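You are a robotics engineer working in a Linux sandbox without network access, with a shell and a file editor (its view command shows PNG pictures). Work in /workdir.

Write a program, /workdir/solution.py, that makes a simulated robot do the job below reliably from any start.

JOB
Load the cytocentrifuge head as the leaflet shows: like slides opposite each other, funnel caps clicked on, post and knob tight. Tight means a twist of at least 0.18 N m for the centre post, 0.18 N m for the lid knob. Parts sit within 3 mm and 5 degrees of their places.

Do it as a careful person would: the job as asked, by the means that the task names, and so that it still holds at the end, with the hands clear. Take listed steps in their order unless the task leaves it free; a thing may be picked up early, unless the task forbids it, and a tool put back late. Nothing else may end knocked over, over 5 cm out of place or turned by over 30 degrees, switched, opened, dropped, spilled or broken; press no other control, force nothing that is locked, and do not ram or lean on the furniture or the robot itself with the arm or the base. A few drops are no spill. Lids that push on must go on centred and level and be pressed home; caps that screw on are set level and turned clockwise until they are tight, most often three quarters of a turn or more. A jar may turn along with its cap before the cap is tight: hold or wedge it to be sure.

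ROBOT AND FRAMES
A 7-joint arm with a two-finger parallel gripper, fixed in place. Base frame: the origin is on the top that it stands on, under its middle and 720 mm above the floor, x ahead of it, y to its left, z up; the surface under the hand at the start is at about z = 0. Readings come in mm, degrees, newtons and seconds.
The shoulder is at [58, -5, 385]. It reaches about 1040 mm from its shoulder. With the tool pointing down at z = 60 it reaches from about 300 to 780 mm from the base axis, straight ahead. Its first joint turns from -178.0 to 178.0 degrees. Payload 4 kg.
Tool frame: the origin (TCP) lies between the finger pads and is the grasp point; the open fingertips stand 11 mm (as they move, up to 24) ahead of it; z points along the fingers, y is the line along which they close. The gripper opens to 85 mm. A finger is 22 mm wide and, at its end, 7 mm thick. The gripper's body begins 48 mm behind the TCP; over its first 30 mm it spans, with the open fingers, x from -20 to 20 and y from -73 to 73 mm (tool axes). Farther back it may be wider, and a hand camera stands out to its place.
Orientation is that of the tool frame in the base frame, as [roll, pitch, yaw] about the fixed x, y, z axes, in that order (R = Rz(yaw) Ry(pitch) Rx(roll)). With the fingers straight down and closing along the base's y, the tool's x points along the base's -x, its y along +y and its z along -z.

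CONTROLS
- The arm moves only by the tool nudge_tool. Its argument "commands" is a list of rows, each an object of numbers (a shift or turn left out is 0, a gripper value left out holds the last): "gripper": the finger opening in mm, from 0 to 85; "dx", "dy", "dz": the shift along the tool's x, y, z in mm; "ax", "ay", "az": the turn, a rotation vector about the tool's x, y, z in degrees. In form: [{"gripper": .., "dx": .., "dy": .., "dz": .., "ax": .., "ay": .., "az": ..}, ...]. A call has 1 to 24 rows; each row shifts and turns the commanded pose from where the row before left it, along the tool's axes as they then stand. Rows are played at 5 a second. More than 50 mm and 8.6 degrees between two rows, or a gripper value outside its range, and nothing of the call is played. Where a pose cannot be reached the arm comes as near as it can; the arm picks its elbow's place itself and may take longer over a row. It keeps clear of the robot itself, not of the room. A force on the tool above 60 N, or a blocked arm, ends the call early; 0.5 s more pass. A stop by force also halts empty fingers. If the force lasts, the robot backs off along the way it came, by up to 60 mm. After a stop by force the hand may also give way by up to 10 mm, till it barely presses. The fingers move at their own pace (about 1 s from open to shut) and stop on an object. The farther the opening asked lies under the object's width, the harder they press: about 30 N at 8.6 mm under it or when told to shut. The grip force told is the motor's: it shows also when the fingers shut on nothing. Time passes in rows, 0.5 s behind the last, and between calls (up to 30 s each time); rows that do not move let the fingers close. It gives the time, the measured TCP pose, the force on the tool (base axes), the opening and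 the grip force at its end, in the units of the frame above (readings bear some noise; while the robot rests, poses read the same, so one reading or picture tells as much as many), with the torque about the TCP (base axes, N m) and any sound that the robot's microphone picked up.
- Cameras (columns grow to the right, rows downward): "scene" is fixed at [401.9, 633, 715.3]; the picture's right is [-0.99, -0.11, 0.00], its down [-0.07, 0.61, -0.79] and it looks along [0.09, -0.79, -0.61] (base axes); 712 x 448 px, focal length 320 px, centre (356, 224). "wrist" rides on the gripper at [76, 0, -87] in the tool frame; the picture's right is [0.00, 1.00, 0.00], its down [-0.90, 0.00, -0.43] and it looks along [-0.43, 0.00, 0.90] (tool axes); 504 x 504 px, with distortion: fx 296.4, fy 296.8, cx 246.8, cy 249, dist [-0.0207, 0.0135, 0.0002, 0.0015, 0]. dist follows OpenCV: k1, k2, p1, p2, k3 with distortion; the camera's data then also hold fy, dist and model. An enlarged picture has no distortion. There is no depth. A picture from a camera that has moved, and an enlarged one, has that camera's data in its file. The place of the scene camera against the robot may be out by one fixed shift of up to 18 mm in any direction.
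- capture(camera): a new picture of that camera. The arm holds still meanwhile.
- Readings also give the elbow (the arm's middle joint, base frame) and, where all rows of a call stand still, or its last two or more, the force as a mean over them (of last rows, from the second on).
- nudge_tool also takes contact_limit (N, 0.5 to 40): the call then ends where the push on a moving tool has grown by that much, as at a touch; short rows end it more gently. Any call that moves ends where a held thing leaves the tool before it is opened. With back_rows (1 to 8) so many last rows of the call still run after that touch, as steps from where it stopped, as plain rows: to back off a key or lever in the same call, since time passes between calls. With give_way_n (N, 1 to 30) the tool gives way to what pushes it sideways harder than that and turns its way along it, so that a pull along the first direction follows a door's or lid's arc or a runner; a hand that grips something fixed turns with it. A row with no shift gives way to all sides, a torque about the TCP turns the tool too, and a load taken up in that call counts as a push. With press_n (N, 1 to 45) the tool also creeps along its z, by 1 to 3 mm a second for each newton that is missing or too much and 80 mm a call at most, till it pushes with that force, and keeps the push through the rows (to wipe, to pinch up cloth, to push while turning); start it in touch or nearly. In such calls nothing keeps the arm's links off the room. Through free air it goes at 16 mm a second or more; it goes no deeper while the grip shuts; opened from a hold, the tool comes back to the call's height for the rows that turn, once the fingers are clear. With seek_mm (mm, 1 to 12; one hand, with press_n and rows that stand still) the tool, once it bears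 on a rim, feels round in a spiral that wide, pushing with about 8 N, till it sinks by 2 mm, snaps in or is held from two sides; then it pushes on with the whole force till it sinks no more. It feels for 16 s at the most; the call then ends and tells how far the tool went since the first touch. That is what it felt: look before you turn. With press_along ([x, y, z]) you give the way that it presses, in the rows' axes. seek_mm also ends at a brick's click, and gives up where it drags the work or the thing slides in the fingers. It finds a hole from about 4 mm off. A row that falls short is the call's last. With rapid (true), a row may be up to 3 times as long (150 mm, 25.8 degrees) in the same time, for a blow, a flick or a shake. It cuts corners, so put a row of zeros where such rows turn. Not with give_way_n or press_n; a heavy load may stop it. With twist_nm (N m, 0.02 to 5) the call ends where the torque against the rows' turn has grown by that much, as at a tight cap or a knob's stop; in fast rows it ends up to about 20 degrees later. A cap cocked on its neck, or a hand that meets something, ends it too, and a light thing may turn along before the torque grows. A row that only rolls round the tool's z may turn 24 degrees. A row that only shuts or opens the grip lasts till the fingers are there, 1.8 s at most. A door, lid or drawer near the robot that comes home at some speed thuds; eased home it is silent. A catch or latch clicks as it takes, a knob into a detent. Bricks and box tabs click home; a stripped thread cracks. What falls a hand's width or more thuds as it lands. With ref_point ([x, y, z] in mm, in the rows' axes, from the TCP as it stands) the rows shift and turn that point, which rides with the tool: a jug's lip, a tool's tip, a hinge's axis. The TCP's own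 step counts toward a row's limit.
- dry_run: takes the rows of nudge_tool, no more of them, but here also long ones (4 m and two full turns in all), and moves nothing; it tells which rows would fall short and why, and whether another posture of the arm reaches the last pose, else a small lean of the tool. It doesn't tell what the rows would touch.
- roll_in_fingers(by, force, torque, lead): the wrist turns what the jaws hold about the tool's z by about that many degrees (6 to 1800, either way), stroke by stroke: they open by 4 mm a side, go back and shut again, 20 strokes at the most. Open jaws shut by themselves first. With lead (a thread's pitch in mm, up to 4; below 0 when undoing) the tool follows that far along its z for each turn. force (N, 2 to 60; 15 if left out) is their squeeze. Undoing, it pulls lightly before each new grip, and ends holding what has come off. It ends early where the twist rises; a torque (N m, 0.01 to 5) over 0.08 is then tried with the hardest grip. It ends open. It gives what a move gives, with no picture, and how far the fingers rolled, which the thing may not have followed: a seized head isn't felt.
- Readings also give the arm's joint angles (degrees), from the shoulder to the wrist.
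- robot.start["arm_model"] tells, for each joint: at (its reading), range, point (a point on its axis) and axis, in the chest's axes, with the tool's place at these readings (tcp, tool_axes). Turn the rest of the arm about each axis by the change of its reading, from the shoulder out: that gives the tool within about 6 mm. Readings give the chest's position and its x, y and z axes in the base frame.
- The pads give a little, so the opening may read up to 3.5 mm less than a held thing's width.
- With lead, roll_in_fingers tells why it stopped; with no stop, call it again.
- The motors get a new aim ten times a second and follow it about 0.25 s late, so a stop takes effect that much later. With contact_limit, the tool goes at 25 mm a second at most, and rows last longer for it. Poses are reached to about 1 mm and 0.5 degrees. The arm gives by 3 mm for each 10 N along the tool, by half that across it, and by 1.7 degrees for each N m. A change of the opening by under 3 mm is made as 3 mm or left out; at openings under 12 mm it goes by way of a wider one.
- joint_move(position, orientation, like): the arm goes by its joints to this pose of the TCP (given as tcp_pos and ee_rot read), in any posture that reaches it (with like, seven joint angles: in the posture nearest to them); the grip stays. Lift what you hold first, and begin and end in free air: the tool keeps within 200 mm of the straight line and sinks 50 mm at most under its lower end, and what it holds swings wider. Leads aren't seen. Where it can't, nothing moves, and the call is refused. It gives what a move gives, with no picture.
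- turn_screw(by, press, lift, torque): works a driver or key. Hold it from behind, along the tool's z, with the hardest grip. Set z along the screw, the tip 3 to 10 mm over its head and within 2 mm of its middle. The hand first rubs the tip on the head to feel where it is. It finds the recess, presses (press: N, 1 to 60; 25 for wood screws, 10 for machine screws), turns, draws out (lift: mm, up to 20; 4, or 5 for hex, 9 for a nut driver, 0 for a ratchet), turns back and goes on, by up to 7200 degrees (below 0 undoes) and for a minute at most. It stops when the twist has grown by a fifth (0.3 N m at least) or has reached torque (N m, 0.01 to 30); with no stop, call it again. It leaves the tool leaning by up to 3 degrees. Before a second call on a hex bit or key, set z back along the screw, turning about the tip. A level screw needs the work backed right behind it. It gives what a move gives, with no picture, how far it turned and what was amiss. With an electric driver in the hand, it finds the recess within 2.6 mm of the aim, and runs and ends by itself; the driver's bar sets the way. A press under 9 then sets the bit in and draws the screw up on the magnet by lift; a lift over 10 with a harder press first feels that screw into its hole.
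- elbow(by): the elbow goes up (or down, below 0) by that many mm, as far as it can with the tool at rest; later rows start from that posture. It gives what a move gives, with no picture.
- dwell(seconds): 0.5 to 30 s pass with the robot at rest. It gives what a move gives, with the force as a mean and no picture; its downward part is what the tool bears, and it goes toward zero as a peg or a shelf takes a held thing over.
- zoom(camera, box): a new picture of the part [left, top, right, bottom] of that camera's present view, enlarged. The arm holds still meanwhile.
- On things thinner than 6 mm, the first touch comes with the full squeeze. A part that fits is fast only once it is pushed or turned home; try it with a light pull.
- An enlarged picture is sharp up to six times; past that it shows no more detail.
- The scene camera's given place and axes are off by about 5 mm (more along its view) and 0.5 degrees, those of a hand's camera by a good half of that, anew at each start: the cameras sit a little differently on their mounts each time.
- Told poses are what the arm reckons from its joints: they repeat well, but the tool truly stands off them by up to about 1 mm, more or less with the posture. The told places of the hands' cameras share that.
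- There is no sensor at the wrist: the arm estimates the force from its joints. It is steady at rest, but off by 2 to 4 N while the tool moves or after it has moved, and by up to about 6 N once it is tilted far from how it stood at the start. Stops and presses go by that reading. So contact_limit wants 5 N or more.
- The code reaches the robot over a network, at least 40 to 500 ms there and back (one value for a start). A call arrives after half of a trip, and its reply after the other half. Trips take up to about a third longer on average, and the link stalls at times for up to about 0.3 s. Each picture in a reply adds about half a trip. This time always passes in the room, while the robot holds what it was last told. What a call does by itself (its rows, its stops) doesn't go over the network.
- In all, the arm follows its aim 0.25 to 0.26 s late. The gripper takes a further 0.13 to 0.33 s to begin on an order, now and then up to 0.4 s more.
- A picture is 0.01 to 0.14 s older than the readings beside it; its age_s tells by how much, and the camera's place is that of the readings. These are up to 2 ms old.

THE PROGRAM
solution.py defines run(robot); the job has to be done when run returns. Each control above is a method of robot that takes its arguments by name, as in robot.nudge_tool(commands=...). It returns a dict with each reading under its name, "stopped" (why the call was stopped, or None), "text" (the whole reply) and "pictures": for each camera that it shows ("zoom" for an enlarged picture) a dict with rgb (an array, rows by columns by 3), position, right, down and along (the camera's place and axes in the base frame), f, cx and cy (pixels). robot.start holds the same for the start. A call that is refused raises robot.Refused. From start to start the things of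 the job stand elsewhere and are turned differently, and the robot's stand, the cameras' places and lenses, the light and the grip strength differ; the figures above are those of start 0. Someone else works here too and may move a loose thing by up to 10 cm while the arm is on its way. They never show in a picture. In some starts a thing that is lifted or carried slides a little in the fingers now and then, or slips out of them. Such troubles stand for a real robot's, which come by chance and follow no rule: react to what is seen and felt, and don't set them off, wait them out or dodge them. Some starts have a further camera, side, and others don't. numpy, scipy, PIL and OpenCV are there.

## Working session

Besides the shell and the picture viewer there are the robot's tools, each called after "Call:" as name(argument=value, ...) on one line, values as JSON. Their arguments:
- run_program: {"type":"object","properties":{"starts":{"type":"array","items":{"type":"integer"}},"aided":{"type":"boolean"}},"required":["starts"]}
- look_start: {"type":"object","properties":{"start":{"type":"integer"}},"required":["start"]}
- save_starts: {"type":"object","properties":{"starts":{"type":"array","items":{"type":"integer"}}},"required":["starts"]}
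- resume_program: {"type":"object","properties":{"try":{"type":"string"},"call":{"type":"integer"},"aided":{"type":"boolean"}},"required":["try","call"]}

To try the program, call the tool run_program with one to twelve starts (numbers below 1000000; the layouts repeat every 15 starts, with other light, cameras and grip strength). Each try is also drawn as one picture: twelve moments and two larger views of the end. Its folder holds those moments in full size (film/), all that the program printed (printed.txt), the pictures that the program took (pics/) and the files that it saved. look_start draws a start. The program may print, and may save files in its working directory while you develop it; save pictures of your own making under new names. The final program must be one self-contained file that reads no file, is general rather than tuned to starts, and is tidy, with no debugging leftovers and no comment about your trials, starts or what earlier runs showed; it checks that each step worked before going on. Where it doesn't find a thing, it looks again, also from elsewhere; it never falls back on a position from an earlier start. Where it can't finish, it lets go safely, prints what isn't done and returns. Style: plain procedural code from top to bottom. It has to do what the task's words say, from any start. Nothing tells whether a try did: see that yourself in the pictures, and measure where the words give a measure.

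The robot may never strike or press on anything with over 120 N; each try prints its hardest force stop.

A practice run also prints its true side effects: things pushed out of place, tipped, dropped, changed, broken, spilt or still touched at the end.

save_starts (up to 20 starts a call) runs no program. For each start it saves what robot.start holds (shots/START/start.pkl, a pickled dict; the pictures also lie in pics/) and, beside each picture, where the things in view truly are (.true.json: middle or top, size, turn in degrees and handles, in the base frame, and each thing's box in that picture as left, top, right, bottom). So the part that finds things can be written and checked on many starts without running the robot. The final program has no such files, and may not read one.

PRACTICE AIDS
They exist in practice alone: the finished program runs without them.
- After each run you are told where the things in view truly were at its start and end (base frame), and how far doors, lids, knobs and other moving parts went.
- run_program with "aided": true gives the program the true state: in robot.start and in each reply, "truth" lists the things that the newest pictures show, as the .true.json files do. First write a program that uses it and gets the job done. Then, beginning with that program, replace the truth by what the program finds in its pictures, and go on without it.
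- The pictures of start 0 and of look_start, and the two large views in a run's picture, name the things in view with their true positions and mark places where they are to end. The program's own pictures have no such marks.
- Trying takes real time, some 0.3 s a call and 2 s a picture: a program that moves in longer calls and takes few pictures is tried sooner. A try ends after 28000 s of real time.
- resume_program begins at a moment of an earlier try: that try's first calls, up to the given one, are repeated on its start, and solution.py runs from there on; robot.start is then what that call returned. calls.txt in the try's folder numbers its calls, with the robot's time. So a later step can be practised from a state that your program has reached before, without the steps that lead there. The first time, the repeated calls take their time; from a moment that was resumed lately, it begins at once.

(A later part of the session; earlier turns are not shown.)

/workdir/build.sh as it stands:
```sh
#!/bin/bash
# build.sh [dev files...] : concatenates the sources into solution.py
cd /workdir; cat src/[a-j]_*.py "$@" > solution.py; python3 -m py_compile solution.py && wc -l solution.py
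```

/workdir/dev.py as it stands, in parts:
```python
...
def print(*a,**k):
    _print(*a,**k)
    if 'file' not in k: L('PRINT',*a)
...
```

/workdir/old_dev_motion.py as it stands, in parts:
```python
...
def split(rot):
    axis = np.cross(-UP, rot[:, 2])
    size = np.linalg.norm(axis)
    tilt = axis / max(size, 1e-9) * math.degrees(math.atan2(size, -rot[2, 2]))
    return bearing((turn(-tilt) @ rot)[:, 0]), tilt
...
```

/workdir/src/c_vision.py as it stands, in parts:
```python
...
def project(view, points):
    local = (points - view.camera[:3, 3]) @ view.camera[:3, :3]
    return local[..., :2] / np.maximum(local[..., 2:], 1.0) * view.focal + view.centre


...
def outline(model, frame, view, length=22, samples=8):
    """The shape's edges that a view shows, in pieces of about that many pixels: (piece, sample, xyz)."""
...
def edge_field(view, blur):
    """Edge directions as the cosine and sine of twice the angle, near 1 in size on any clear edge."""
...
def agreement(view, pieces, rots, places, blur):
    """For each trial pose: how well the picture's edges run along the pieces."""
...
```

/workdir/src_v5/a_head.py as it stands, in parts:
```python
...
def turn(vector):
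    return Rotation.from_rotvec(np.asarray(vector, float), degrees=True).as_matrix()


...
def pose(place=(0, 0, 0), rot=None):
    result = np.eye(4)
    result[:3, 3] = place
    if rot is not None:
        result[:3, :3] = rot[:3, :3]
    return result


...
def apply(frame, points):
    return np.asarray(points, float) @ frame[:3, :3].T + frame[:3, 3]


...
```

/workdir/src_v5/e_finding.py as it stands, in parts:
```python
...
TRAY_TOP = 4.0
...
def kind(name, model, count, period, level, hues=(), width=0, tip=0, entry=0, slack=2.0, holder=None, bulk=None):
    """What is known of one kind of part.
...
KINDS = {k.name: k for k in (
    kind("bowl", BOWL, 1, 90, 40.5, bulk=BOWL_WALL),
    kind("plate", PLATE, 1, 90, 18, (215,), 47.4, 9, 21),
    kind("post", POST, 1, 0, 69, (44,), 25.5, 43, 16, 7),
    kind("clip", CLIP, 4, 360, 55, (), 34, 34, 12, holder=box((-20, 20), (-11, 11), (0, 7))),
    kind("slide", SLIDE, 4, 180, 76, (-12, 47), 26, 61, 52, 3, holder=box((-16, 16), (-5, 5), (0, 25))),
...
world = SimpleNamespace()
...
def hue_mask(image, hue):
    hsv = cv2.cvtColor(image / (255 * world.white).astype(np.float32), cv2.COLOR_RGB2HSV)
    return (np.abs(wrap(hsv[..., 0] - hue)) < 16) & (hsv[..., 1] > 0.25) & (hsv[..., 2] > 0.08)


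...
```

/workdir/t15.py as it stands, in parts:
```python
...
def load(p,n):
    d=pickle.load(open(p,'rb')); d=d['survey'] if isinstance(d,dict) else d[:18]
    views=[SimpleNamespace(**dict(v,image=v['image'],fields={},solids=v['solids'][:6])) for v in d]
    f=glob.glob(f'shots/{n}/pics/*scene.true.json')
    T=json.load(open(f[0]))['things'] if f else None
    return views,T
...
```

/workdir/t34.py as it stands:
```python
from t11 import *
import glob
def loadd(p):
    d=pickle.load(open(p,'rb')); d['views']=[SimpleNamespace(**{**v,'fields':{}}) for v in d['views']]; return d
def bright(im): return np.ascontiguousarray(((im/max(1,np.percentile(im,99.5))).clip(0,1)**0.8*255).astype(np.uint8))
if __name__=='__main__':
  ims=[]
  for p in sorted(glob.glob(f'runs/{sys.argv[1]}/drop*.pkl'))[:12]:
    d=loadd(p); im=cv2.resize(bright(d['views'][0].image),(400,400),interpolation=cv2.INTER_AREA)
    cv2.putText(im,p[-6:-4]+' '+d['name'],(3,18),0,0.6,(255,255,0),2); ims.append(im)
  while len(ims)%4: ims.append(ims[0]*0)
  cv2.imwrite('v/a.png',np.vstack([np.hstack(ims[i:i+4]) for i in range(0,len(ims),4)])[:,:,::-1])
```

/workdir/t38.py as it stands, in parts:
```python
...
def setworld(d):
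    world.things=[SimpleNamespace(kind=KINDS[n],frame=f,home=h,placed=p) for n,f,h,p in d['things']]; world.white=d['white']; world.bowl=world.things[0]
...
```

View /workdir/v/a.png

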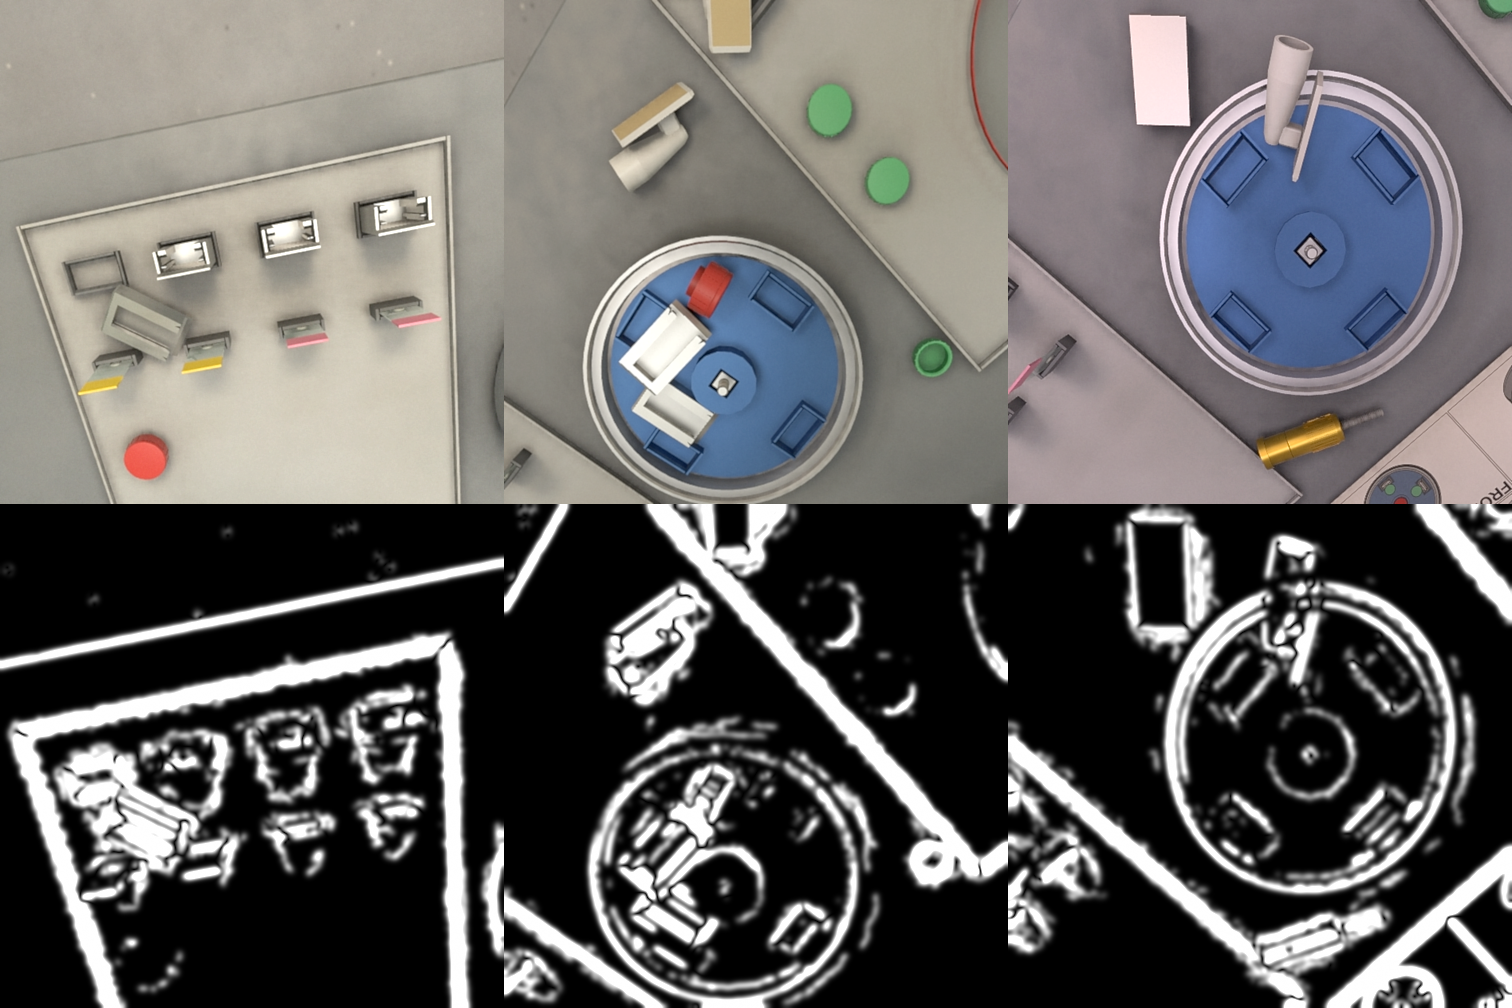

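```bash
cd /workdir && cat > src/h_fallen.py <<'E'


# ---------------------------------------------------------------- finding a part that has fallen

def middle_of(of_kind):
    return (of_kind.points.min(0) + of_kind.points.max(0)) / 2


def attitude(yaw, tilt, spin):
    return turn([0, 0, yaw]) @ turn([tilt, 0, 0]) @ turn([0, 0, spin])


def attitudes(of_kind, tilts):
    for tilt in tilts:
        lies = tilt % 180 > 0
        for spin in range(0, 360, 45) if of_kind.period and lies else (0,):
            for yaw in range(0, 360, 15) if of_kind.period or lies else (0,):
                yield attitude(yaw, tilt, spin)


def strange_edges(of_kind, view, place):
    """A view of a place with only those sharp edges that no known thing explains, near the kind's colour."""
    scale = view.focal / np.linalg.norm(view.camera[:3, 3] - place)
    smooth = cv2.GaussianBlur(view.image, (0, 0), 1.0)
    sharp = cv2.Canny(smooth, 0.12 * np.median(smooth), 0.24 * np.median(smooth), L2gradient=True)
    for thing in world.things:
        pieces = project(view, apply(thing.frame, outline(thing.kind.model, thing.frame, view)))
        cv2.polylines(sharp, pieces.round().astype(np.int32), False, 0, round(2 + 2 * scale))
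    if of_kind.hues:
        coloured = sum(hue_mask(smooth, hue) for hue in of_kind.hues).astype(np.float32)
        sharp *= cv2.blur(coloured, (9, 9)) > 0.15
    blur = 2 * scale
    field = 2.5 * blur * cv2.GaussianBlur(edge_field(view, 0) * np.float32(sharp[..., None] > 0), (0, 0), blur)
    strength = np.linalg.norm(field, axis=-1)
    near = cv2.blur(strength.clip(0, 1), (int(of_kind.radius * 3 * scale),) * 2)
    return SimpleNamespace(**{**vars(view), "fields": {0: field / np.maximum(1, strength)[..., None]}},
                           scale=scale, near=near)


def lying_guesses(of_kind, views, spots, tilts):
    """For each attitude, the pose with its middle on one of the spots that the views bear out best; the best first."""
    views = [strange_edges(of_kind, view, spots.mean(0)) for view in views]
    for view in views:
        columns, rows = project(view, spots).round().astype(int).clip(0, len(view.near) - 1).T
        spots = spots[view.near[rows, columns] > 0.06]
    guesses = []
    for rot in attitudes(of_kind, tilts) if len(spots) else ():
        places, rots = spots - rot @ middle_of(of_kind), np.broadcast_to(rot, (len(spots), 3, 3))
        outlines = [outline(of_kind.model, pose(places.mean(0), rot), view, 9 * view.scale, 2) for view in views]
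        score = sum(agreement(view, pieces, rots, places, 0) for view, pieces in zip(views, outlines))
        guesses.append((score.max() / (25 + sum(map(len, outlines))), pose(places[score.argmax()], rot)))
    return sorted(guesses, key=lambda guess: -guess[0])


def spots_around(place, radius, heights):
    steps = np.arange(-radius, radius + 1, 3.5)
    return np.array([(x, y, z) for x in steps for y in steps for z in heights if math.hypot(x, y) <= radius]) + place


def resting_spots(of_kind, place, radius):
    """Where the middle of a fallen part may be: on the bench or on top of a known thing."""
    spots = spots_around(place * (1, 1, 0), radius, range(10, 150, 10))
    top = np.full(len(spots), TRAY_TOP)
    for thing in world.things:
        beside = np.linalg.norm(spots[:, :2] - thing.frame[:2, 3], axis=1) < thing.kind.radius + 15
        top = np.maximum(top, beside * (thing.frame[2, 3] + thing.kind.height))
    return spots[spots[:, 2] < top + max(of_kind.height / 2, of_kind.radius)]
E
./build.sh; cat > t40.py <<'E'
from t38 import *
def truths(r,n):
    out=[]
    for i in range(n+1):
        d=pickle.load(open(f'runs/032_start{r}/drop{i:02d}.pkl','rb')); out+= [(d['name'],np.array(x['centre'])) for x in d['mine']]
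    return out
if __name__=='__main__':
 for p in sys.argv[1:]:
    r,n=p.split(':'); d=loadd(f'runs/032_start{r}/drop{int(n):02d}.pkl'); setworld(d); k=KINDS[d['name']]; views=d['views'][:3]
    c=d['last'][:3,3]*(1,1,0); T=[q for m,q in truths(r,int(n)) if m==k.name]
    if d['mine']:
        off=np.array(d['mine'][0]['centre'])*(1,1,0)-c
        if np.linalg.norm(off)>150: print(p,'out of view'); continue
        c=c+off*0.4
    g=resting_spots(k,c,110)
    t0=time.time(); G=lying_guesses(k,views,g,(90,0,180)); t1=time.time()
    places=[]
    for s,f in G:
        m=apply(f,middle_of(k))
        if all(np.linalg.norm((m-q)[:2])>20 for _,q in places): places.append((s,m))
    print(p,k.name,len(g),'%.0fs'%(t1-t0),[x['centre'] for x in d['mine']],' | '.join('%.2f %s%s'%(s,m.round(),'*' if any(np.linalg.norm((m-q)[:2])<14 for q in T) else '') for s,m in places[:4]),flush=True)
E
(python3 t40.py 1:{0..12} 10:{0..5} > o1.txt &  python3 t40.py 51:{0..12} 10:{6..12} > o2.txt; wait); cat o1.txt o2.txt
```

```text
1504 solution.py
1:0 post 15642 1s [] 0.51 [215. 191.  50.] | 0.10 [225. 222.  10.] | 0.09 [222. 163.  10.] | 0.08 [246. 191.  10.]
1:1 clip 17128 76s [[373.0, 315.0, 16.0]] 0.60 [372. 315.  10.]* | 0.52 [386. 360.  10.] | 0.41 [389. 392.  10.] | 0.39 [512. 318.  10.]
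1:2 out of view
1:3 knob 17048 1s [] 0.41 [563.  36.  30.]
1:4 clip 22672 80s [[535.0, 29.0, 26.0]] 0.61 [536.  30.  10.]* | 0.46 [620.  -5.  30.] | 0.44 [616.  54.  20.] | 0.39 [644.   9.  50.]
1:5 funnel 12873 41s [[791.0, -26.0, 17.0]] 0.66 [789. -33.  10.]* | 0.58 [768. -22.  10.] | 0.51 [723. -64.  10.] | 0.49 [702. -47.  10.]
1:6 cap 15415 0s [] 
1:7 clip 22447 71s [[587.0, 29.0, 40.0]] 0.63 [589.  28.  40.]* | 0.51 [536.  31.  10.]* | 0.50 [624.  -7.  20.] | 0.42 [599.  66.  20.]
1:8 funnel 16841 58s [[715.0, 21.0, 10.0]] 0.63 [715.  20.  10.]* | 0.57 [739.  16.  20.] | 0.57 [722. -64.  10.] | 0.57 [715. -29.  20.]
1:9 cap 16614 0s [] 0.27 [ 583. -118.   50.] | 0.14 [ 562. -125.   10.]
1:10 out of view
1:11 out of view
1:12 cap 16514 0s [[545.0, -84.0, 24.0]] 0.63 [ 583. -133.   10.] | 0.23 [548. -80.  30.]* | 0.22 [ 562. -136.   10.] | 0.19 [527. -77.  20.]
10:0 post 28610 1s [] 0.19 [381. -68.  30.] | 0.14 [381. -29.  10.] | 0.11 [391. -50.  20.] | 0.07 [388.  -8.  20.]
10:1 clip 15521 31s [[628.0, 34.0, 8.0]] 0.61 [627.  32.  10.]* | 0.50 [480.  92.  10.] | 0.48 [547. 155.  10.] | 0.43 [459.  78.  10.]
10:2 funnel 22782 79s [[598.0, -43.0, 44.0]] 0.49 [595. -43.  40.]* | 0.48 [563.   9.  20.] | 0.48 [581.  -8.  30.] | 0.47 [630.  -1.  10.]
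10:3 cap 14969 1s [] 0.54 [559. -66.  30.] | 0.15 [576. -76.  20.]
10:4 clip 15424 47s [[327.0, 316.0, 12.0]] 0.68 [328. 314.  10.]* | 0.58 [405. 282.  10.] | 0.40 [304. 198.  10.] | 0.40 [346. 324.  10.]
10:5 out of view
51:0 post 18845 1s [] 0.18 [243.  54.  40.] | 0.10 [233.  37.  50.] | 0.06 [261.  72.  30.] | 0.03 [264.  51.  20.]
51:1 clip 17425 52s [[498.0, 34.0, 8.0]] 0.63 [496.  36.  10.]* | 0.46 [391.  29.  10.] | 0.38 [374. -23.  10.] | 0.38 [346. -16.  10.]
51:2 funnel 22442 87s [[528.0, -84.0, 40.0]] 0.56 [530. -81.  30.]* | 0.50 [506. -99.  20.] | 0.41 [401. -46.  10.] | 0.40 [429. -32.  10.]
51:3 cap 9037 0s [] 0.60 [ 546. -286.   10.] | 0.14 [ 525. -282.   10.]
51:4 knob 8589 1s [] 0.48 [223. 172.  20.]
51:5 clip 14502 44s [[423.0, 148.0, 33.0]] 0.64 [498.  33.  10.]* | 0.61 [421. 149.  30.]* | 0.55 [487. 121.  10.] | 0.53 [417. 184.  10.]
51:6 funnel 13303 48s [[746.0, -207.0, 26.0]] 0.70 [ 745. -204.   20.]* | 0.62 [ 727. -116.   10.] | 0.55 [ 755. -120.   10.] | 0.53 [ 706. -134.   10.]
51:7 cap 9492 1s [] 0.60 [ 564. -268.   10.] | 0.20 [ 540. -282.   10.]
51:8 clip 24237 77s [[470.0, -73.0, 35.0]] 0.62 [466. -72.  30.]* | 0.48 [512. -96.  40.] | 0.41 [533. -68.  10.] | 0.40 [449. -61.  10.]
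51:9 funnel 22787 74s [[497.0, -120.0, 31.0]] 0.57 [ 491. -120.   30.]* | 0.56 [533. -82.  20.]* | 0.54 [480. -50.  20.] | 0.53 [463. -71.  10.]
51:10 cap 16764 0s [] 0.65 [ 445. -150.   30.] | 0.18 [ 427. -160.   30.] | 0.18 [ 455. -167.   20.]
51:11 out of view
51:12 cap 15064 0s [[500.0, -160.0, 31.0]] 0.66 [ 443. -151.   20.] | 0.28 [ 492. -151.   40.]* | 0.19 [ 443. -130.   10.] | 0.15 [ 464. -148.   20.]
10:6 cap 17009 0s [] 0.59 [558. -68.  30.] | 0.13 [576. -78.  10.]
10:7 clip 16871 44s [[546.0, 114.0, 8.0]] 0.66 [545. 114.  10.]* | 0.65 [625.  33.  10.]* | 0.49 [510. 145.  10.] | 0.40 [531. 156.  20.]
10:8 funnel 12871 49s [[852.0, -153.0, 16.0]] 0.78 [ 764. -129.   20.]* | 0.61 [739. -70.  10.] | 0.56 [771. -66.  10.] | 0.54 [ 851. -154.   20.]*
10:9 cap 11544 0s [] 0.57 [560. -68.  30.] | 0.24 [ 634. -190.   10.] | 0.17 [ 662. -173.   10.]
10:10 clip 21657 35s [[474.0, -40.0, 32.0]] 0.67 [472. -40.  10.]* | 0.57 [370. -51.  10.] | 0.44 [384. -96.  10.] | 0.42 [573. -44.  20.]
10:11 out of view
10:12 cap 8039 0s [[696.0, -136.0, 10.0]] 0.57 [ 655. -190.   10.] | 0.52 [560. -68.  30.] | 0.20 [ 697. -131.   10.]* | 0.20 [ 634. -190.   10.]
```

```bash
cd /workdir && wc -l src/*.py && cat src/a_head.py src/b_shapes.py src/c_vision.py
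```

```text
   80 src/a_head.py
  131 src/b_shapes.py
  207 src/c_vision.py
  209 src/d_motion.py
  177 src/e_finding.py
  108 src/f_planning.py
  338 src/g_handling.py
   67 src/h_fallen.py
  169 src/i_job.py
   18 src/j_run.py
 1504 total
"""Loads the cytocentrifuge head in the leaflet's order: carrier plate, centre post, clips, slides,
funnels, caps, lid, knob.

Each part is found by matching an edge model to pictures of the hand camera, is measured again in
the fingers, and is lowered into its measured seat with a limit on the force. Lengths are in mm,
angles in degrees, and a pose is a 4 x 4 matrix.
"""
import itertools
import math
from types import SimpleNamespace

import cv2
import numpy as np
from scipy.ndimage import gaussian_filter1d
from scipy.optimize import least_squares
from scipy.spatial import ConvexHull
from scipy.spatial.transform import Rotation

UP = np.array([0.0, 0.0, 1.0])


class Trouble(Exception):
    """A step that could not be done."""


# ---------------------------------------------------------------- poses

def turn(vector):
    return Rotation.from_rotvec(np.asarray(vector, float), degrees=True).as_matrix()


def rotvec(rot):
    return Rotation.from_matrix(rot[:3, :3]).as_rotvec(degrees=True)


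def pose(place=(0, 0, 0), rot=None):
    result = np.eye(4)
    result[:3, 3] = place
    if rot is not None:
        result[:3, :3] = rot[:3, :3]
    return result


def upright(place, yaw=0.0):
    return pose(place, turn([0, 0, yaw]))


def shifted(frame, by):
    return pose(frame[:3, 3] + by, frame)


def inverse(frame):
    return pose(-frame[:3, :3].T @ frame[:3, 3], frame[:3, :3].T)


def apply(frame, points):
    return np.asarray(points, float) @ frame[:3, :3].T + frame[:3, 3]


def heading(yaw):
    return np.array([math.cos(math.radians(yaw)), math.sin(math.radians(yaw)), 0.0])


def bearing(vector):
    return math.degrees(math.atan2(vector[1], vector[0]))


def yaw_of(frame):
    return bearing(frame[:3, 0])


def wrap(angle, period=360.0):
    return (angle + period / 2) % period - period / 2


def apart(a, b):
    """Level distance between two poses."""
    return float(np.linalg.norm(a[:2, 3] - b[:2, 3]))


# ---------------------------------------------------------------- edge models
# A shape has straight edges, rings (x, y, z, radius), drums (x, y, z0, radius0, z1, radius1) whose
# outline depends on the view, and convex solids that hide what lies behind them.

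def shape(lines=(), rings=(), drums=(), solids=()):
    return SimpleNamespace(lines=list(lines), rings=list(rings), drums=list(drums), solids=list(solids))


def joined(*shapes):
    return shape(*(sum((getattr(s, key) for s in shapes), []) for key in ("lines", "rings", "drums", "solids")))


def planes_of(corners):
    return np.unique(ConvexHull(corners).equations.round(5), axis=0)


def block(corners):
    corners = np.array(corners, float)
    planes = planes_of(corners)
    on = np.abs(corners @ planes[:, :3].T + planes[:, 3]) < 0.01
    lines = [corners[[i, j]] for i in range(len(corners)) for j in range(i) if (on[i] & on[j]).sum() >= 2]
    return shape(lines, solids=[planes])


def box(xs, ys, zs):
    return block([(x, y, z) for x in xs for y in ys for z in zs])


def wall_along_x(xs, section):
    return block([(x, y, z) for x in xs for y, z in section])


def wall_along_y(ys, section):
    return block([(x, y, z) for y in ys for x, z in section])


def drum(z0, r0, z1, r1, y=0.0, rims=(True, True)):
    ends = ((z0, r0), (z1, r1))
    corners = [np.array([0, y, z]) + r * heading(a) for z, r in ends for a in range(0, 360, 20)]
    rings = [(0, y, z, r) for (z, r), sharp in zip(ends, rims) if sharp]
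    return shape(rings=rings, drums=[(0, y, z0, r0, z1, r1)], solids=[planes_of(corners)])


def moved_solids(solids, frame):
    back = inverse(frame)
    return [planes @ back for planes in solids]


def moved(model, frame):
    """The shape in another upright frame."""
    rings = [(*apply(frame, ring[:3]), ring[3]) for ring in model.rings]
    drums = [(*apply(frame, (x, y, z0)), r0, z1 + frame[2, 3], r1) for x, y, z0, r0, z1, r1 in model.drums]
    return shape([apply(frame, line) for line in model.lines], rings, drums, moved_solids(model.solids, frame))


def with_twin(model):
    """The shape and its mirror image in x."""
    flip = np.diag([-1.0, 1.0, 1.0, 1.0])
    return joined(model, moved(model, flip))


def edgeless(model):
    """The shape without its edges: it only hides things."""
    return shape(solids=model.solids)


def polygon(*corners):
    return shape([np.array([corners[i - 1], corner], float) for i, corner in enumerate(corners)])


def points_of(model, step=7.0):
    """Points all along a shape's edges."""
    circles = model.rings + [(x, y, z, r) for x, y, z0, r0, z1, r1 in model.drums
                             for z, r in np.linspace((z0, r0), (z1, r1), int((z1 - z0) / step) + 2)]
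    return np.concatenate([np.linspace(a, b, int(np.linalg.norm(b - a) / step) + 2) for a, b in model.lines]
                          + [[(x, y, z) + r * heading(a) for a in range(0, 360, 20)] for x, y, z, r in circles])


# Every part has its origin at the middle of its foot. Clip, slide and funnel have y towards their back.
HUB = joined(block([(x * h, y * h, z) for h, z in ((8, 12), (8, 29), (6, 33)) for x in (-1, 1) for y in (-1, 1)]),
             drum(33, 4, 50.5, 4, rims=(False, False)), shape(rings=[(0, 0, 52, 3)]))
RIM = shape(rings=[(0, 0, 40.5, 100.4), (0, 0, 40.5, 97.9), (0, 0, 32.5, 89.8)])
BOWL = joined(HUB, RIM)
BOWL_WALL = joined(*[moved(box((-14, 14), (90, 101), (0, 41)), upright((0, 0, 0), a)) for a in range(0, 360, 15)])
POCKET_WALL = np.array([(0, 0), (3, 0), (3, 12), (1.5, 12), (0, 9.5)])
POCKET = joined(with_twin(wall_along_y((-11.4, 11.4), POCKET_WALL + (17.4, 0))),
                *[wall_along_x((-17.4, 17.4), (POCKET_WALL + (8.4, 0)) * (s, 1)) for s in (-1, 1)])
POCKETS = [upright(70 * heading(a + 90) + 6 * UP, a) for a in (0, 90, 180, 270)]
PLATE = joined(drum(0, 86, 6, 86, rims=(False, True)), drum(6, 23.7, 24, 23.7, rims=(False, True)),
               polygon((8.3, 8.3, 24), (-8.3, 8.3, 24), (-8.3, -8.3, 24), (8.3, -8.3, 24)),
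               *[moved(POCKET, seat) for seat in POCKETS])
POST = joined(drum(0, 13.9, 6, 13.9), drum(6, 11.9, 36, 11.9, rims=(False, False)),
              drum(38, 12.8, 62, 12.8, rims=(False, False)), drum(62, 11.8, 69, 11.8, rims=(False, True)),
              drum(69, 3.85, 103.5, 3.85, rims=(False, False)), shape(rings=[(0, 0, 25, 12), (0, 0, 105.3, 3)]))
RIB = wall_along_x((10, 13.5), [(0.6, 0), (3.1, 0), (3.1, 48), (2.1, 52), (1.6, 52), (0.6, 48)])
CLIP = joined(wall_along_x((-17, 17), [(5, 0), (8, 0), (8, 58), (6.8, 58), (5, 54)]),
              with_twin(wall_along_y((-8, 5), [(13.6, 0), (17, 0), (17, 52), (15.4, 52), (13.6, 48)])),
              with_twin(wall_along_x((9, 13.6), [(-8, 0), (-3.7, 0), (-3.7, 48), (-5.6, 52), (-8, 52)])),
              box((-13.6, 13.6), (-8, 5), (0, 6)), edgeless(with_twin(RIB)))
SLIDE = joined(box((-13, 13), (-0.6, 0.6), (0, 76)),
               shape([np.array([(-13, y, 56), (13, y, 56)]) for y in (-0.6, 0.6)]))
CUP_Y = -19.0
FILTER_CARD = polygon((12.5, 1.9, 0.6), (-12.5, 1.9, 0.6), (-12.5, 1.9, 53.1), (12.5, 1.9, 53.1))
FUNNEL = joined(box((-13, 13), (-1.8, 1.75), (0, 53.9)), FILTER_CARD, edgeless(box((-5, 5), (CUP_Y, -1.9), (16, 26))),
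                drum(14.5, 5.5, 49.6, 10.95, CUP_Y, (False, False)), drum(49.6, 10.95, 66, 10.95, CUP_Y, (False, True)),
                shape(rings=[(0, CUP_Y, 66, 8.9)]))
FUNNEL_HOLDER = joined(with_twin(box((14.2, 16.6), (-5.1, 5.1), (0, 12.85))), drum(0, 4.75, 13.3, 4.75, CUP_Y),
                       *[box((-14.2, 14.2), (s * 2.75, s * 5.1), (0, 12.85)) for s in (-1, 1)])
CAP = joined(drum(0, 13.8, 10.5, 13.8, rims=(True, False)), shape(rings=[(0, 0, 11.6, 13.4), (0, 0, 0, 11.4)]))
KNOB = joined(drum(0, 10.9, 5.5, 10.9, rims=(True, False)), drum(5.5, 17, 20.5, 17, rims=(True, False)),
              shape(rings=[(0, 0, 21.7, 16.7)]))
LID_GRIP = joined(drum(77, 19, 95, 19), shape(rings=[(0, 0, 95, 4.7)]))
LID = joined(LID_GRIP, shape(rings=[(0, 0, 8, 96), (0, 0, 12, 96.3)]))
PEDESTAL = joined(box((-150, 130), (-135, 215), (75, 106)), moved(drum(0, 55, 400, 55), pose((60, 0, 0))))
CAMERA_HOUSING = box((40, 108), (-18, 18), (-125, -81))


def fingertip(opening):
    """How far the fingertips stand ahead of the TCP."""
    return 24 - 13 * (min(opening, 85) / 85) ** 2.4


def hand_shape(opening):
    tip, gap = fingertip(opening), opening / 2
    pad = box((gap, gap + 7), (-11, 11), (tip - 38, tip))
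    link = wall_along_y((-15, 15), [(gap + 7, tip - 13), (gap + 17, tip - 18), (gap + 2, tip - 40),
                                    (60 + gap / 3, -48), (12, -60)])
    fingers = moved(with_twin(joined(pad, link)), upright((0, 0, 0), 90))
    return joined(fingers, box((-20, 20), (-70, 70), (-78, -48)), box((-66, 40), (-40, 40), (-150, -78)))


# ---------------------------------------------------------------- matching a shape to pictures
# A view holds a picture without distortion, its camera's pose (x right, y down, z along) and the
# solids that stand in its way.

def project(view, points):
    local = (points - view.camera[:3, 3]) @ view.camera[:3, :3]
    return local[..., :2] / np.maximum(local[..., 2:], 1.0) * view.focal + view.centre


def unproject(view, pixels, z):
    """Where the rays through these pixels meet the level z."""
    flat = (np.asarray(pixels, float) - view.centre) / view.focal
    rays = np.concatenate([flat, np.ones_like(flat[..., :1])], -1) @ view.camera[:3, :3].T
    return view.camera[:3, 3] + rays * ((z - view.camera[2, 3]) / np.minimum(rays[..., 2:], -1e-3))


def inside(view, pixels, margin=0):
    height, width = view.image.shape[:2]
    return ((pixels >= margin) & (pixels <= np.array([width, height]) - 1 - margin)).all(-1)


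def hidden(points, eye, solids):
    result = np.zeros(points.shape[:-1], bool)
    for planes in solids:
        start = points @ planes[:, :3].T + planes[:, 3] + 0.06
        slope = (eye - points) @ planes[:, :3].T
        crossing = -start / np.where(np.abs(slope) < 1e-9, 1e-9, slope)
        enter = np.where(slope <= -1e-9, crossing, 0).max(-1).clip(0)
        leave = np.where(slope > -1e-9, crossing, 1).min(-1).clip(None, 1)
        result |= enter < leave
    return result


def outline(model, frame, view, length=22, samples=8):
    """The shape's edges that a view shows, in pieces of about that many pixels: (piece, sample, xyz)."""
    eye = apply(inverse(frame), view.camera[:3, 3])
    step = length * np.linalg.norm(eye - 30 * UP) / view.focal
    lines = list(model.lines)
    for x, y, z0, r0, z1, r1 in model.drums:
        to_eye = eye - (x, y, z0)
        cosine = (r0 + (r1 - r0) / (z1 - z0) * to_eye[2]) / max(np.linalg.norm(to_eye[:2]), 1e-6)
        for side in (-1, 1) if abs(cosine) < 0.9 else ():
            out = heading(bearing(to_eye) + side * math.degrees(math.acos(cosine)))
            lines.append(np.array([(x, y, z0) + r0 * out, (x, y, z1) + r1 * out]))
    pieces = [np.zeros((0, samples, 3))]
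    for a, b in lines:
        count = max(1, round(np.linalg.norm(b - a) / step))
        share = (np.arange(count * samples) + 1.5) / (count * samples + 2)
        pieces.append((a + share[:, None] * (b - a)).reshape(count, samples, 3))
    straight = np.concatenate(pieces)
    touching = sum((straight @ planes[:, :3].T + planes[:, 3]).max(-1).mean(-1) < 0.02 for planes in model.solids)
    pieces = [straight[np.broadcast_to(touching < 2, len(straight))]]
    for x, y, z, radius in model.rings:
        count = max(6, round(2 * math.pi * radius / step))
        angle = np.arange(count * samples) * 2 * math.pi / (count * samples)
        ring = np.stack([x + radius * np.cos(angle), y + radius * np.sin(angle), np.full_like(angle, z)], -1)
        pieces.append(ring.reshape(count, samples, 3))
    pieces = np.concatenate(pieces)
    pixels = project(view, apply(frame, pieces))
    keep = inside(view, pixels, 3).all(1) & (np.linalg.norm(pixels[:, -1] - pixels[:, 0], axis=-1) > length / 5)
    pieces = pieces[keep]
    solids = model.solids + moved_solids(view.solids, inverse(frame))
    return pieces[~hidden(pieces[:, [0, samples // 2, -1]], eye, solids).any(1)]


def edge_field(view, blur):
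    """Edge directions as the cosine and sine of twice the angle, near 1 in size on any clear edge."""
    if not view.fields:
        smooth = cv2.GaussianBlur(view.image.astype(np.float32), (0, 0), 1.1)
        gx, gy = cv2.Sobel(smooth, -1, 1, 0), cv2.Sobel(smooth, -1, 0, 1)
        energy = (gx * gx + gy * gy).sum(-1)
        field = np.dstack([(gx * gx - gy * gy).sum(-1), (2 * gx * gy).sum(-1)])
        view.fields[0] = (field / (energy + 6 * np.median(energy[::2, ::2]) + 1e-3)[..., None]).astype(np.float16)
    if blur not in view.fields:
        view.fields[blur] = cv2.GaussianBlur(view.fields[0].astype(np.float32), (0, 0), blur).astype(np.float16)
    return view.fields[blur]


def agreement(view, pieces, rots, places, blur):
    """For each trial pose: how well the picture's edges run along the pieces."""
    if len(pieces) == 0:
        return np.zeros(len(rots))
    height, width = view.image.shape[:2]
    axes = view.camera[:3, :3].T
    to_camera = np.dstack([axes @ rots, (places - view.camera[:3, 3]) @ axes.T]).astype(np.float32)
    ends = np.vstack([np.concatenate([pieces[:, 0], pieces[:, -1]]).T, np.ones(2 * len(pieces))]).astype(np.float32)
    x, y, z = (to_camera[:, axis] @ ends for axis in range(3))
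    scale = np.float32(view.focal) / np.maximum(z, 1)
    (u0, u1), (v0, v1) = np.hsplit(x * scale, 2), np.hsplit(y * scale, 2)
    column = ((u0 + u1) / 2 + float(view.centre[0])).round().astype(int)
    row = ((v0 + v1) / 2 + float(view.centre[1])).round().astype(int)
    seen = (column >= 0) & (column < width) & (row >= 0) & (row < height)
    field = edge_field(view, blur).reshape(-1, 2).take((row * width + column) * seen, axis=0).astype(np.float32)
    du, dv = u1 - u0, v1 - v0
    value = (field[..., 0] * (dv * dv - du * du) - field[..., 1] * 2 * du * dv) / (du * du + dv * dv + 1e-9)
    return (value * seen).sum(1)


def varied(frame, changes, pivot):
    """Rotations and places of a pose after changes (shift, turn about a pivot), all in its own axes."""
    rots = frame[:3, :3] @ turn(changes[:, 3:])
    return rots, apply(frame, changes[:, :3] + pivot) - rots @ pivot


def changed(frame, change, pivot):
    rots, places = varied(frame, np.array([change]), pivot)
    return pose(places[0], rots[0])


def search(model, frame, views, span, pivot):
    """The best pose within a span about a guess, by a random search that narrows step by step."""
    random = np.random.default_rng(0)
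    outlines = [outline(model, frame, view, 12, 2) for view in views]
    outlines = [pieces[random.permutation(len(pieces))[:170]] for pieces in outlines]
    changes = random.uniform(-1, 1, (3000, 6)) * span
    changes[:500] *= 0.3
    for blur, spread, count in ((4, 0.12, 50), (2.5, 0.06, 25), (1.5, 0.03, 10), (1, 0.015, 4), (1, 0, 1)):
        rots, places = varied(frame, changes, pivot)
        score = sum(agreement(view, pieces, rots, places, blur) for view, pieces in zip(views, outlines))
        best = changes[np.argsort(-score)[:count]]
        changes = np.vstack([best, best[np.arange(1000) % count] + random.normal(0, spread, (1000, 6)) * span])
        changes = changes.clip(-1.3 * span, 1.3 * span)
    return changed(frame, best[0], pivot)


def find_edges(view, points, window):
    """For each piece: its normal, the offset of the edge found near it, and a weight."""
    pixels = project(view, points)
    along = pixels[:, -1] - pixels[:, 0]
    normal = along[:, ::-1] * (1, -1) / np.linalg.norm(along, axis=1, keepdims=True)
    offsets = np.arange(-window - 4, window + 5)
    grid = (pixels[:, :, None] + normal[:, None, None] * offsets[:, None]).astype(np.float32)
    strips = cv2.remap(view.image.astype(np.float32), grid.reshape(len(points), -1, 2), None, cv2.INTER_LINEAR,
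                       borderMode=cv2.BORDER_REPLICATE).reshape(len(points), -1, len(offsets), 3)
    slope = np.linalg.norm(gaussian_filter1d(strips.mean(1), 1.0, axis=1, order=1), axis=-1)
    before, here, after = slope[:, 3:-5], slope[:, 4:-4], slope[:, 5:-3]
    floor = np.percentile(slope, 25) * 2.5 + 0.15
    strength = np.where((here > before) & (here >= after) & (here > floor), here / (here + 2 * floor), 0)
    pick = (strength * np.exp(-(offsets[4:-4] / window) ** 2)).argmax(1)
    rows = np.arange(len(points))
    a, b, c = before[rows, pick], here[rows, pick], after[rows, pick]
    offset = offsets[4:-4][pick] + (0.5 * (a - c) / np.minimum(a - 2 * b + c, -1e-6)).clip(-0.5, 0.5)
    return normal, offset, strength[rows, pick]


def matches(model, frame, view, window):
    pieces = outline(model, frame, view)
    if len(pieces) == 0:
        return None
    normal, offset, weight = find_edges(view, apply(frame, pieces), window)
    return SimpleNamespace(view=view, points=pieces.mean(1), normal=normal, offset=offset, weight=weight,
                           goal=project(view, apply(frame, pieces.mean(1))) + normal * offset[:, None])


def misses(match, frame, view):
    return ((project(view, apply(frame, match.points)) - match.goal) * match.normal).sum(1) * match.weight


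def share_seen(model, frame, views):
    """The share of the shape's visible edges that the pictures confirm."""
    found = [m for m in (matches(model, frame, view, 3) for view in views) if m]
    hits = sum(int(((np.abs(m.offset) < 1.6) & (m.weight > 0)).sum()) for m in found)
    return hits / max(12, sum(len(m.offset) for m in found))


def refine(model, guess, frame, views, span, pivot):
    """Draws a pose near a guess onto the edges next to it; tells the share of the shape's edges seen there."""
    back = inverse(guess) @ frame
    change = np.concatenate([apply(back, pivot) - pivot, rotvec(back)])
    free = span > 0
    axes = np.diag(span)[free]

    def residuals(step):
        values = change + step @ axes
        trial = changed(guess, values, pivot)
        return np.concatenate([misses(m, trial, m.view) for m in found] + [values[free] / span[free]])

    for window in (5, 3, 3):
        found = [m for m in (matches(model, frame, view, window) for view in views) if m]
        step = least_squares(residuals, np.zeros(len(axes)), bounds=(-0.35, 0.35), loss="soft_l1", f_scale=0.4).x
        change = change + step @ axes
        frame = changed(guess, change, pivot)
    return frame, share_seen(model, frame, views)


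def fit(model, guess, views, span, pivot=(0, 0, 0)):
    """The pose of a shape near a guess, and the share of its edges seen there.

    The span gives how far the guess may be off: along and about the shape's own x, y and z."""
    span, pivot = np.array(span, float), np.array(pivot, float)
    starts = (search(model, guess, views, span, pivot), guess)
    return max((refine(model, guess, start, views, span, pivot) for start in starts), key=lambda result: result[1])


def mount_error_from(sights, frame):
    """How the camera truly sits, and the pose of one upright thing, from its matches in several views."""
    def unpack(values):
        return pose(values[:3], turn(values[3:6])), frame @ upright(values[6:9], values[9])

    def residuals(values):
        error, trial = unpack(values)
        for match in sights:
            match.view.camera = match.view.told @ error
        return np.concatenate([misses(m, trial, m.view) for m in sights] + [values / likely])

    likely = (3, 3, 5, 0.4, 0.4, 0.4, 50, 50, 0.1, 50)
    return unpack(least_squares(residuals, np.zeros(10), loss="soft_l1", f_scale=1.5).x)
```

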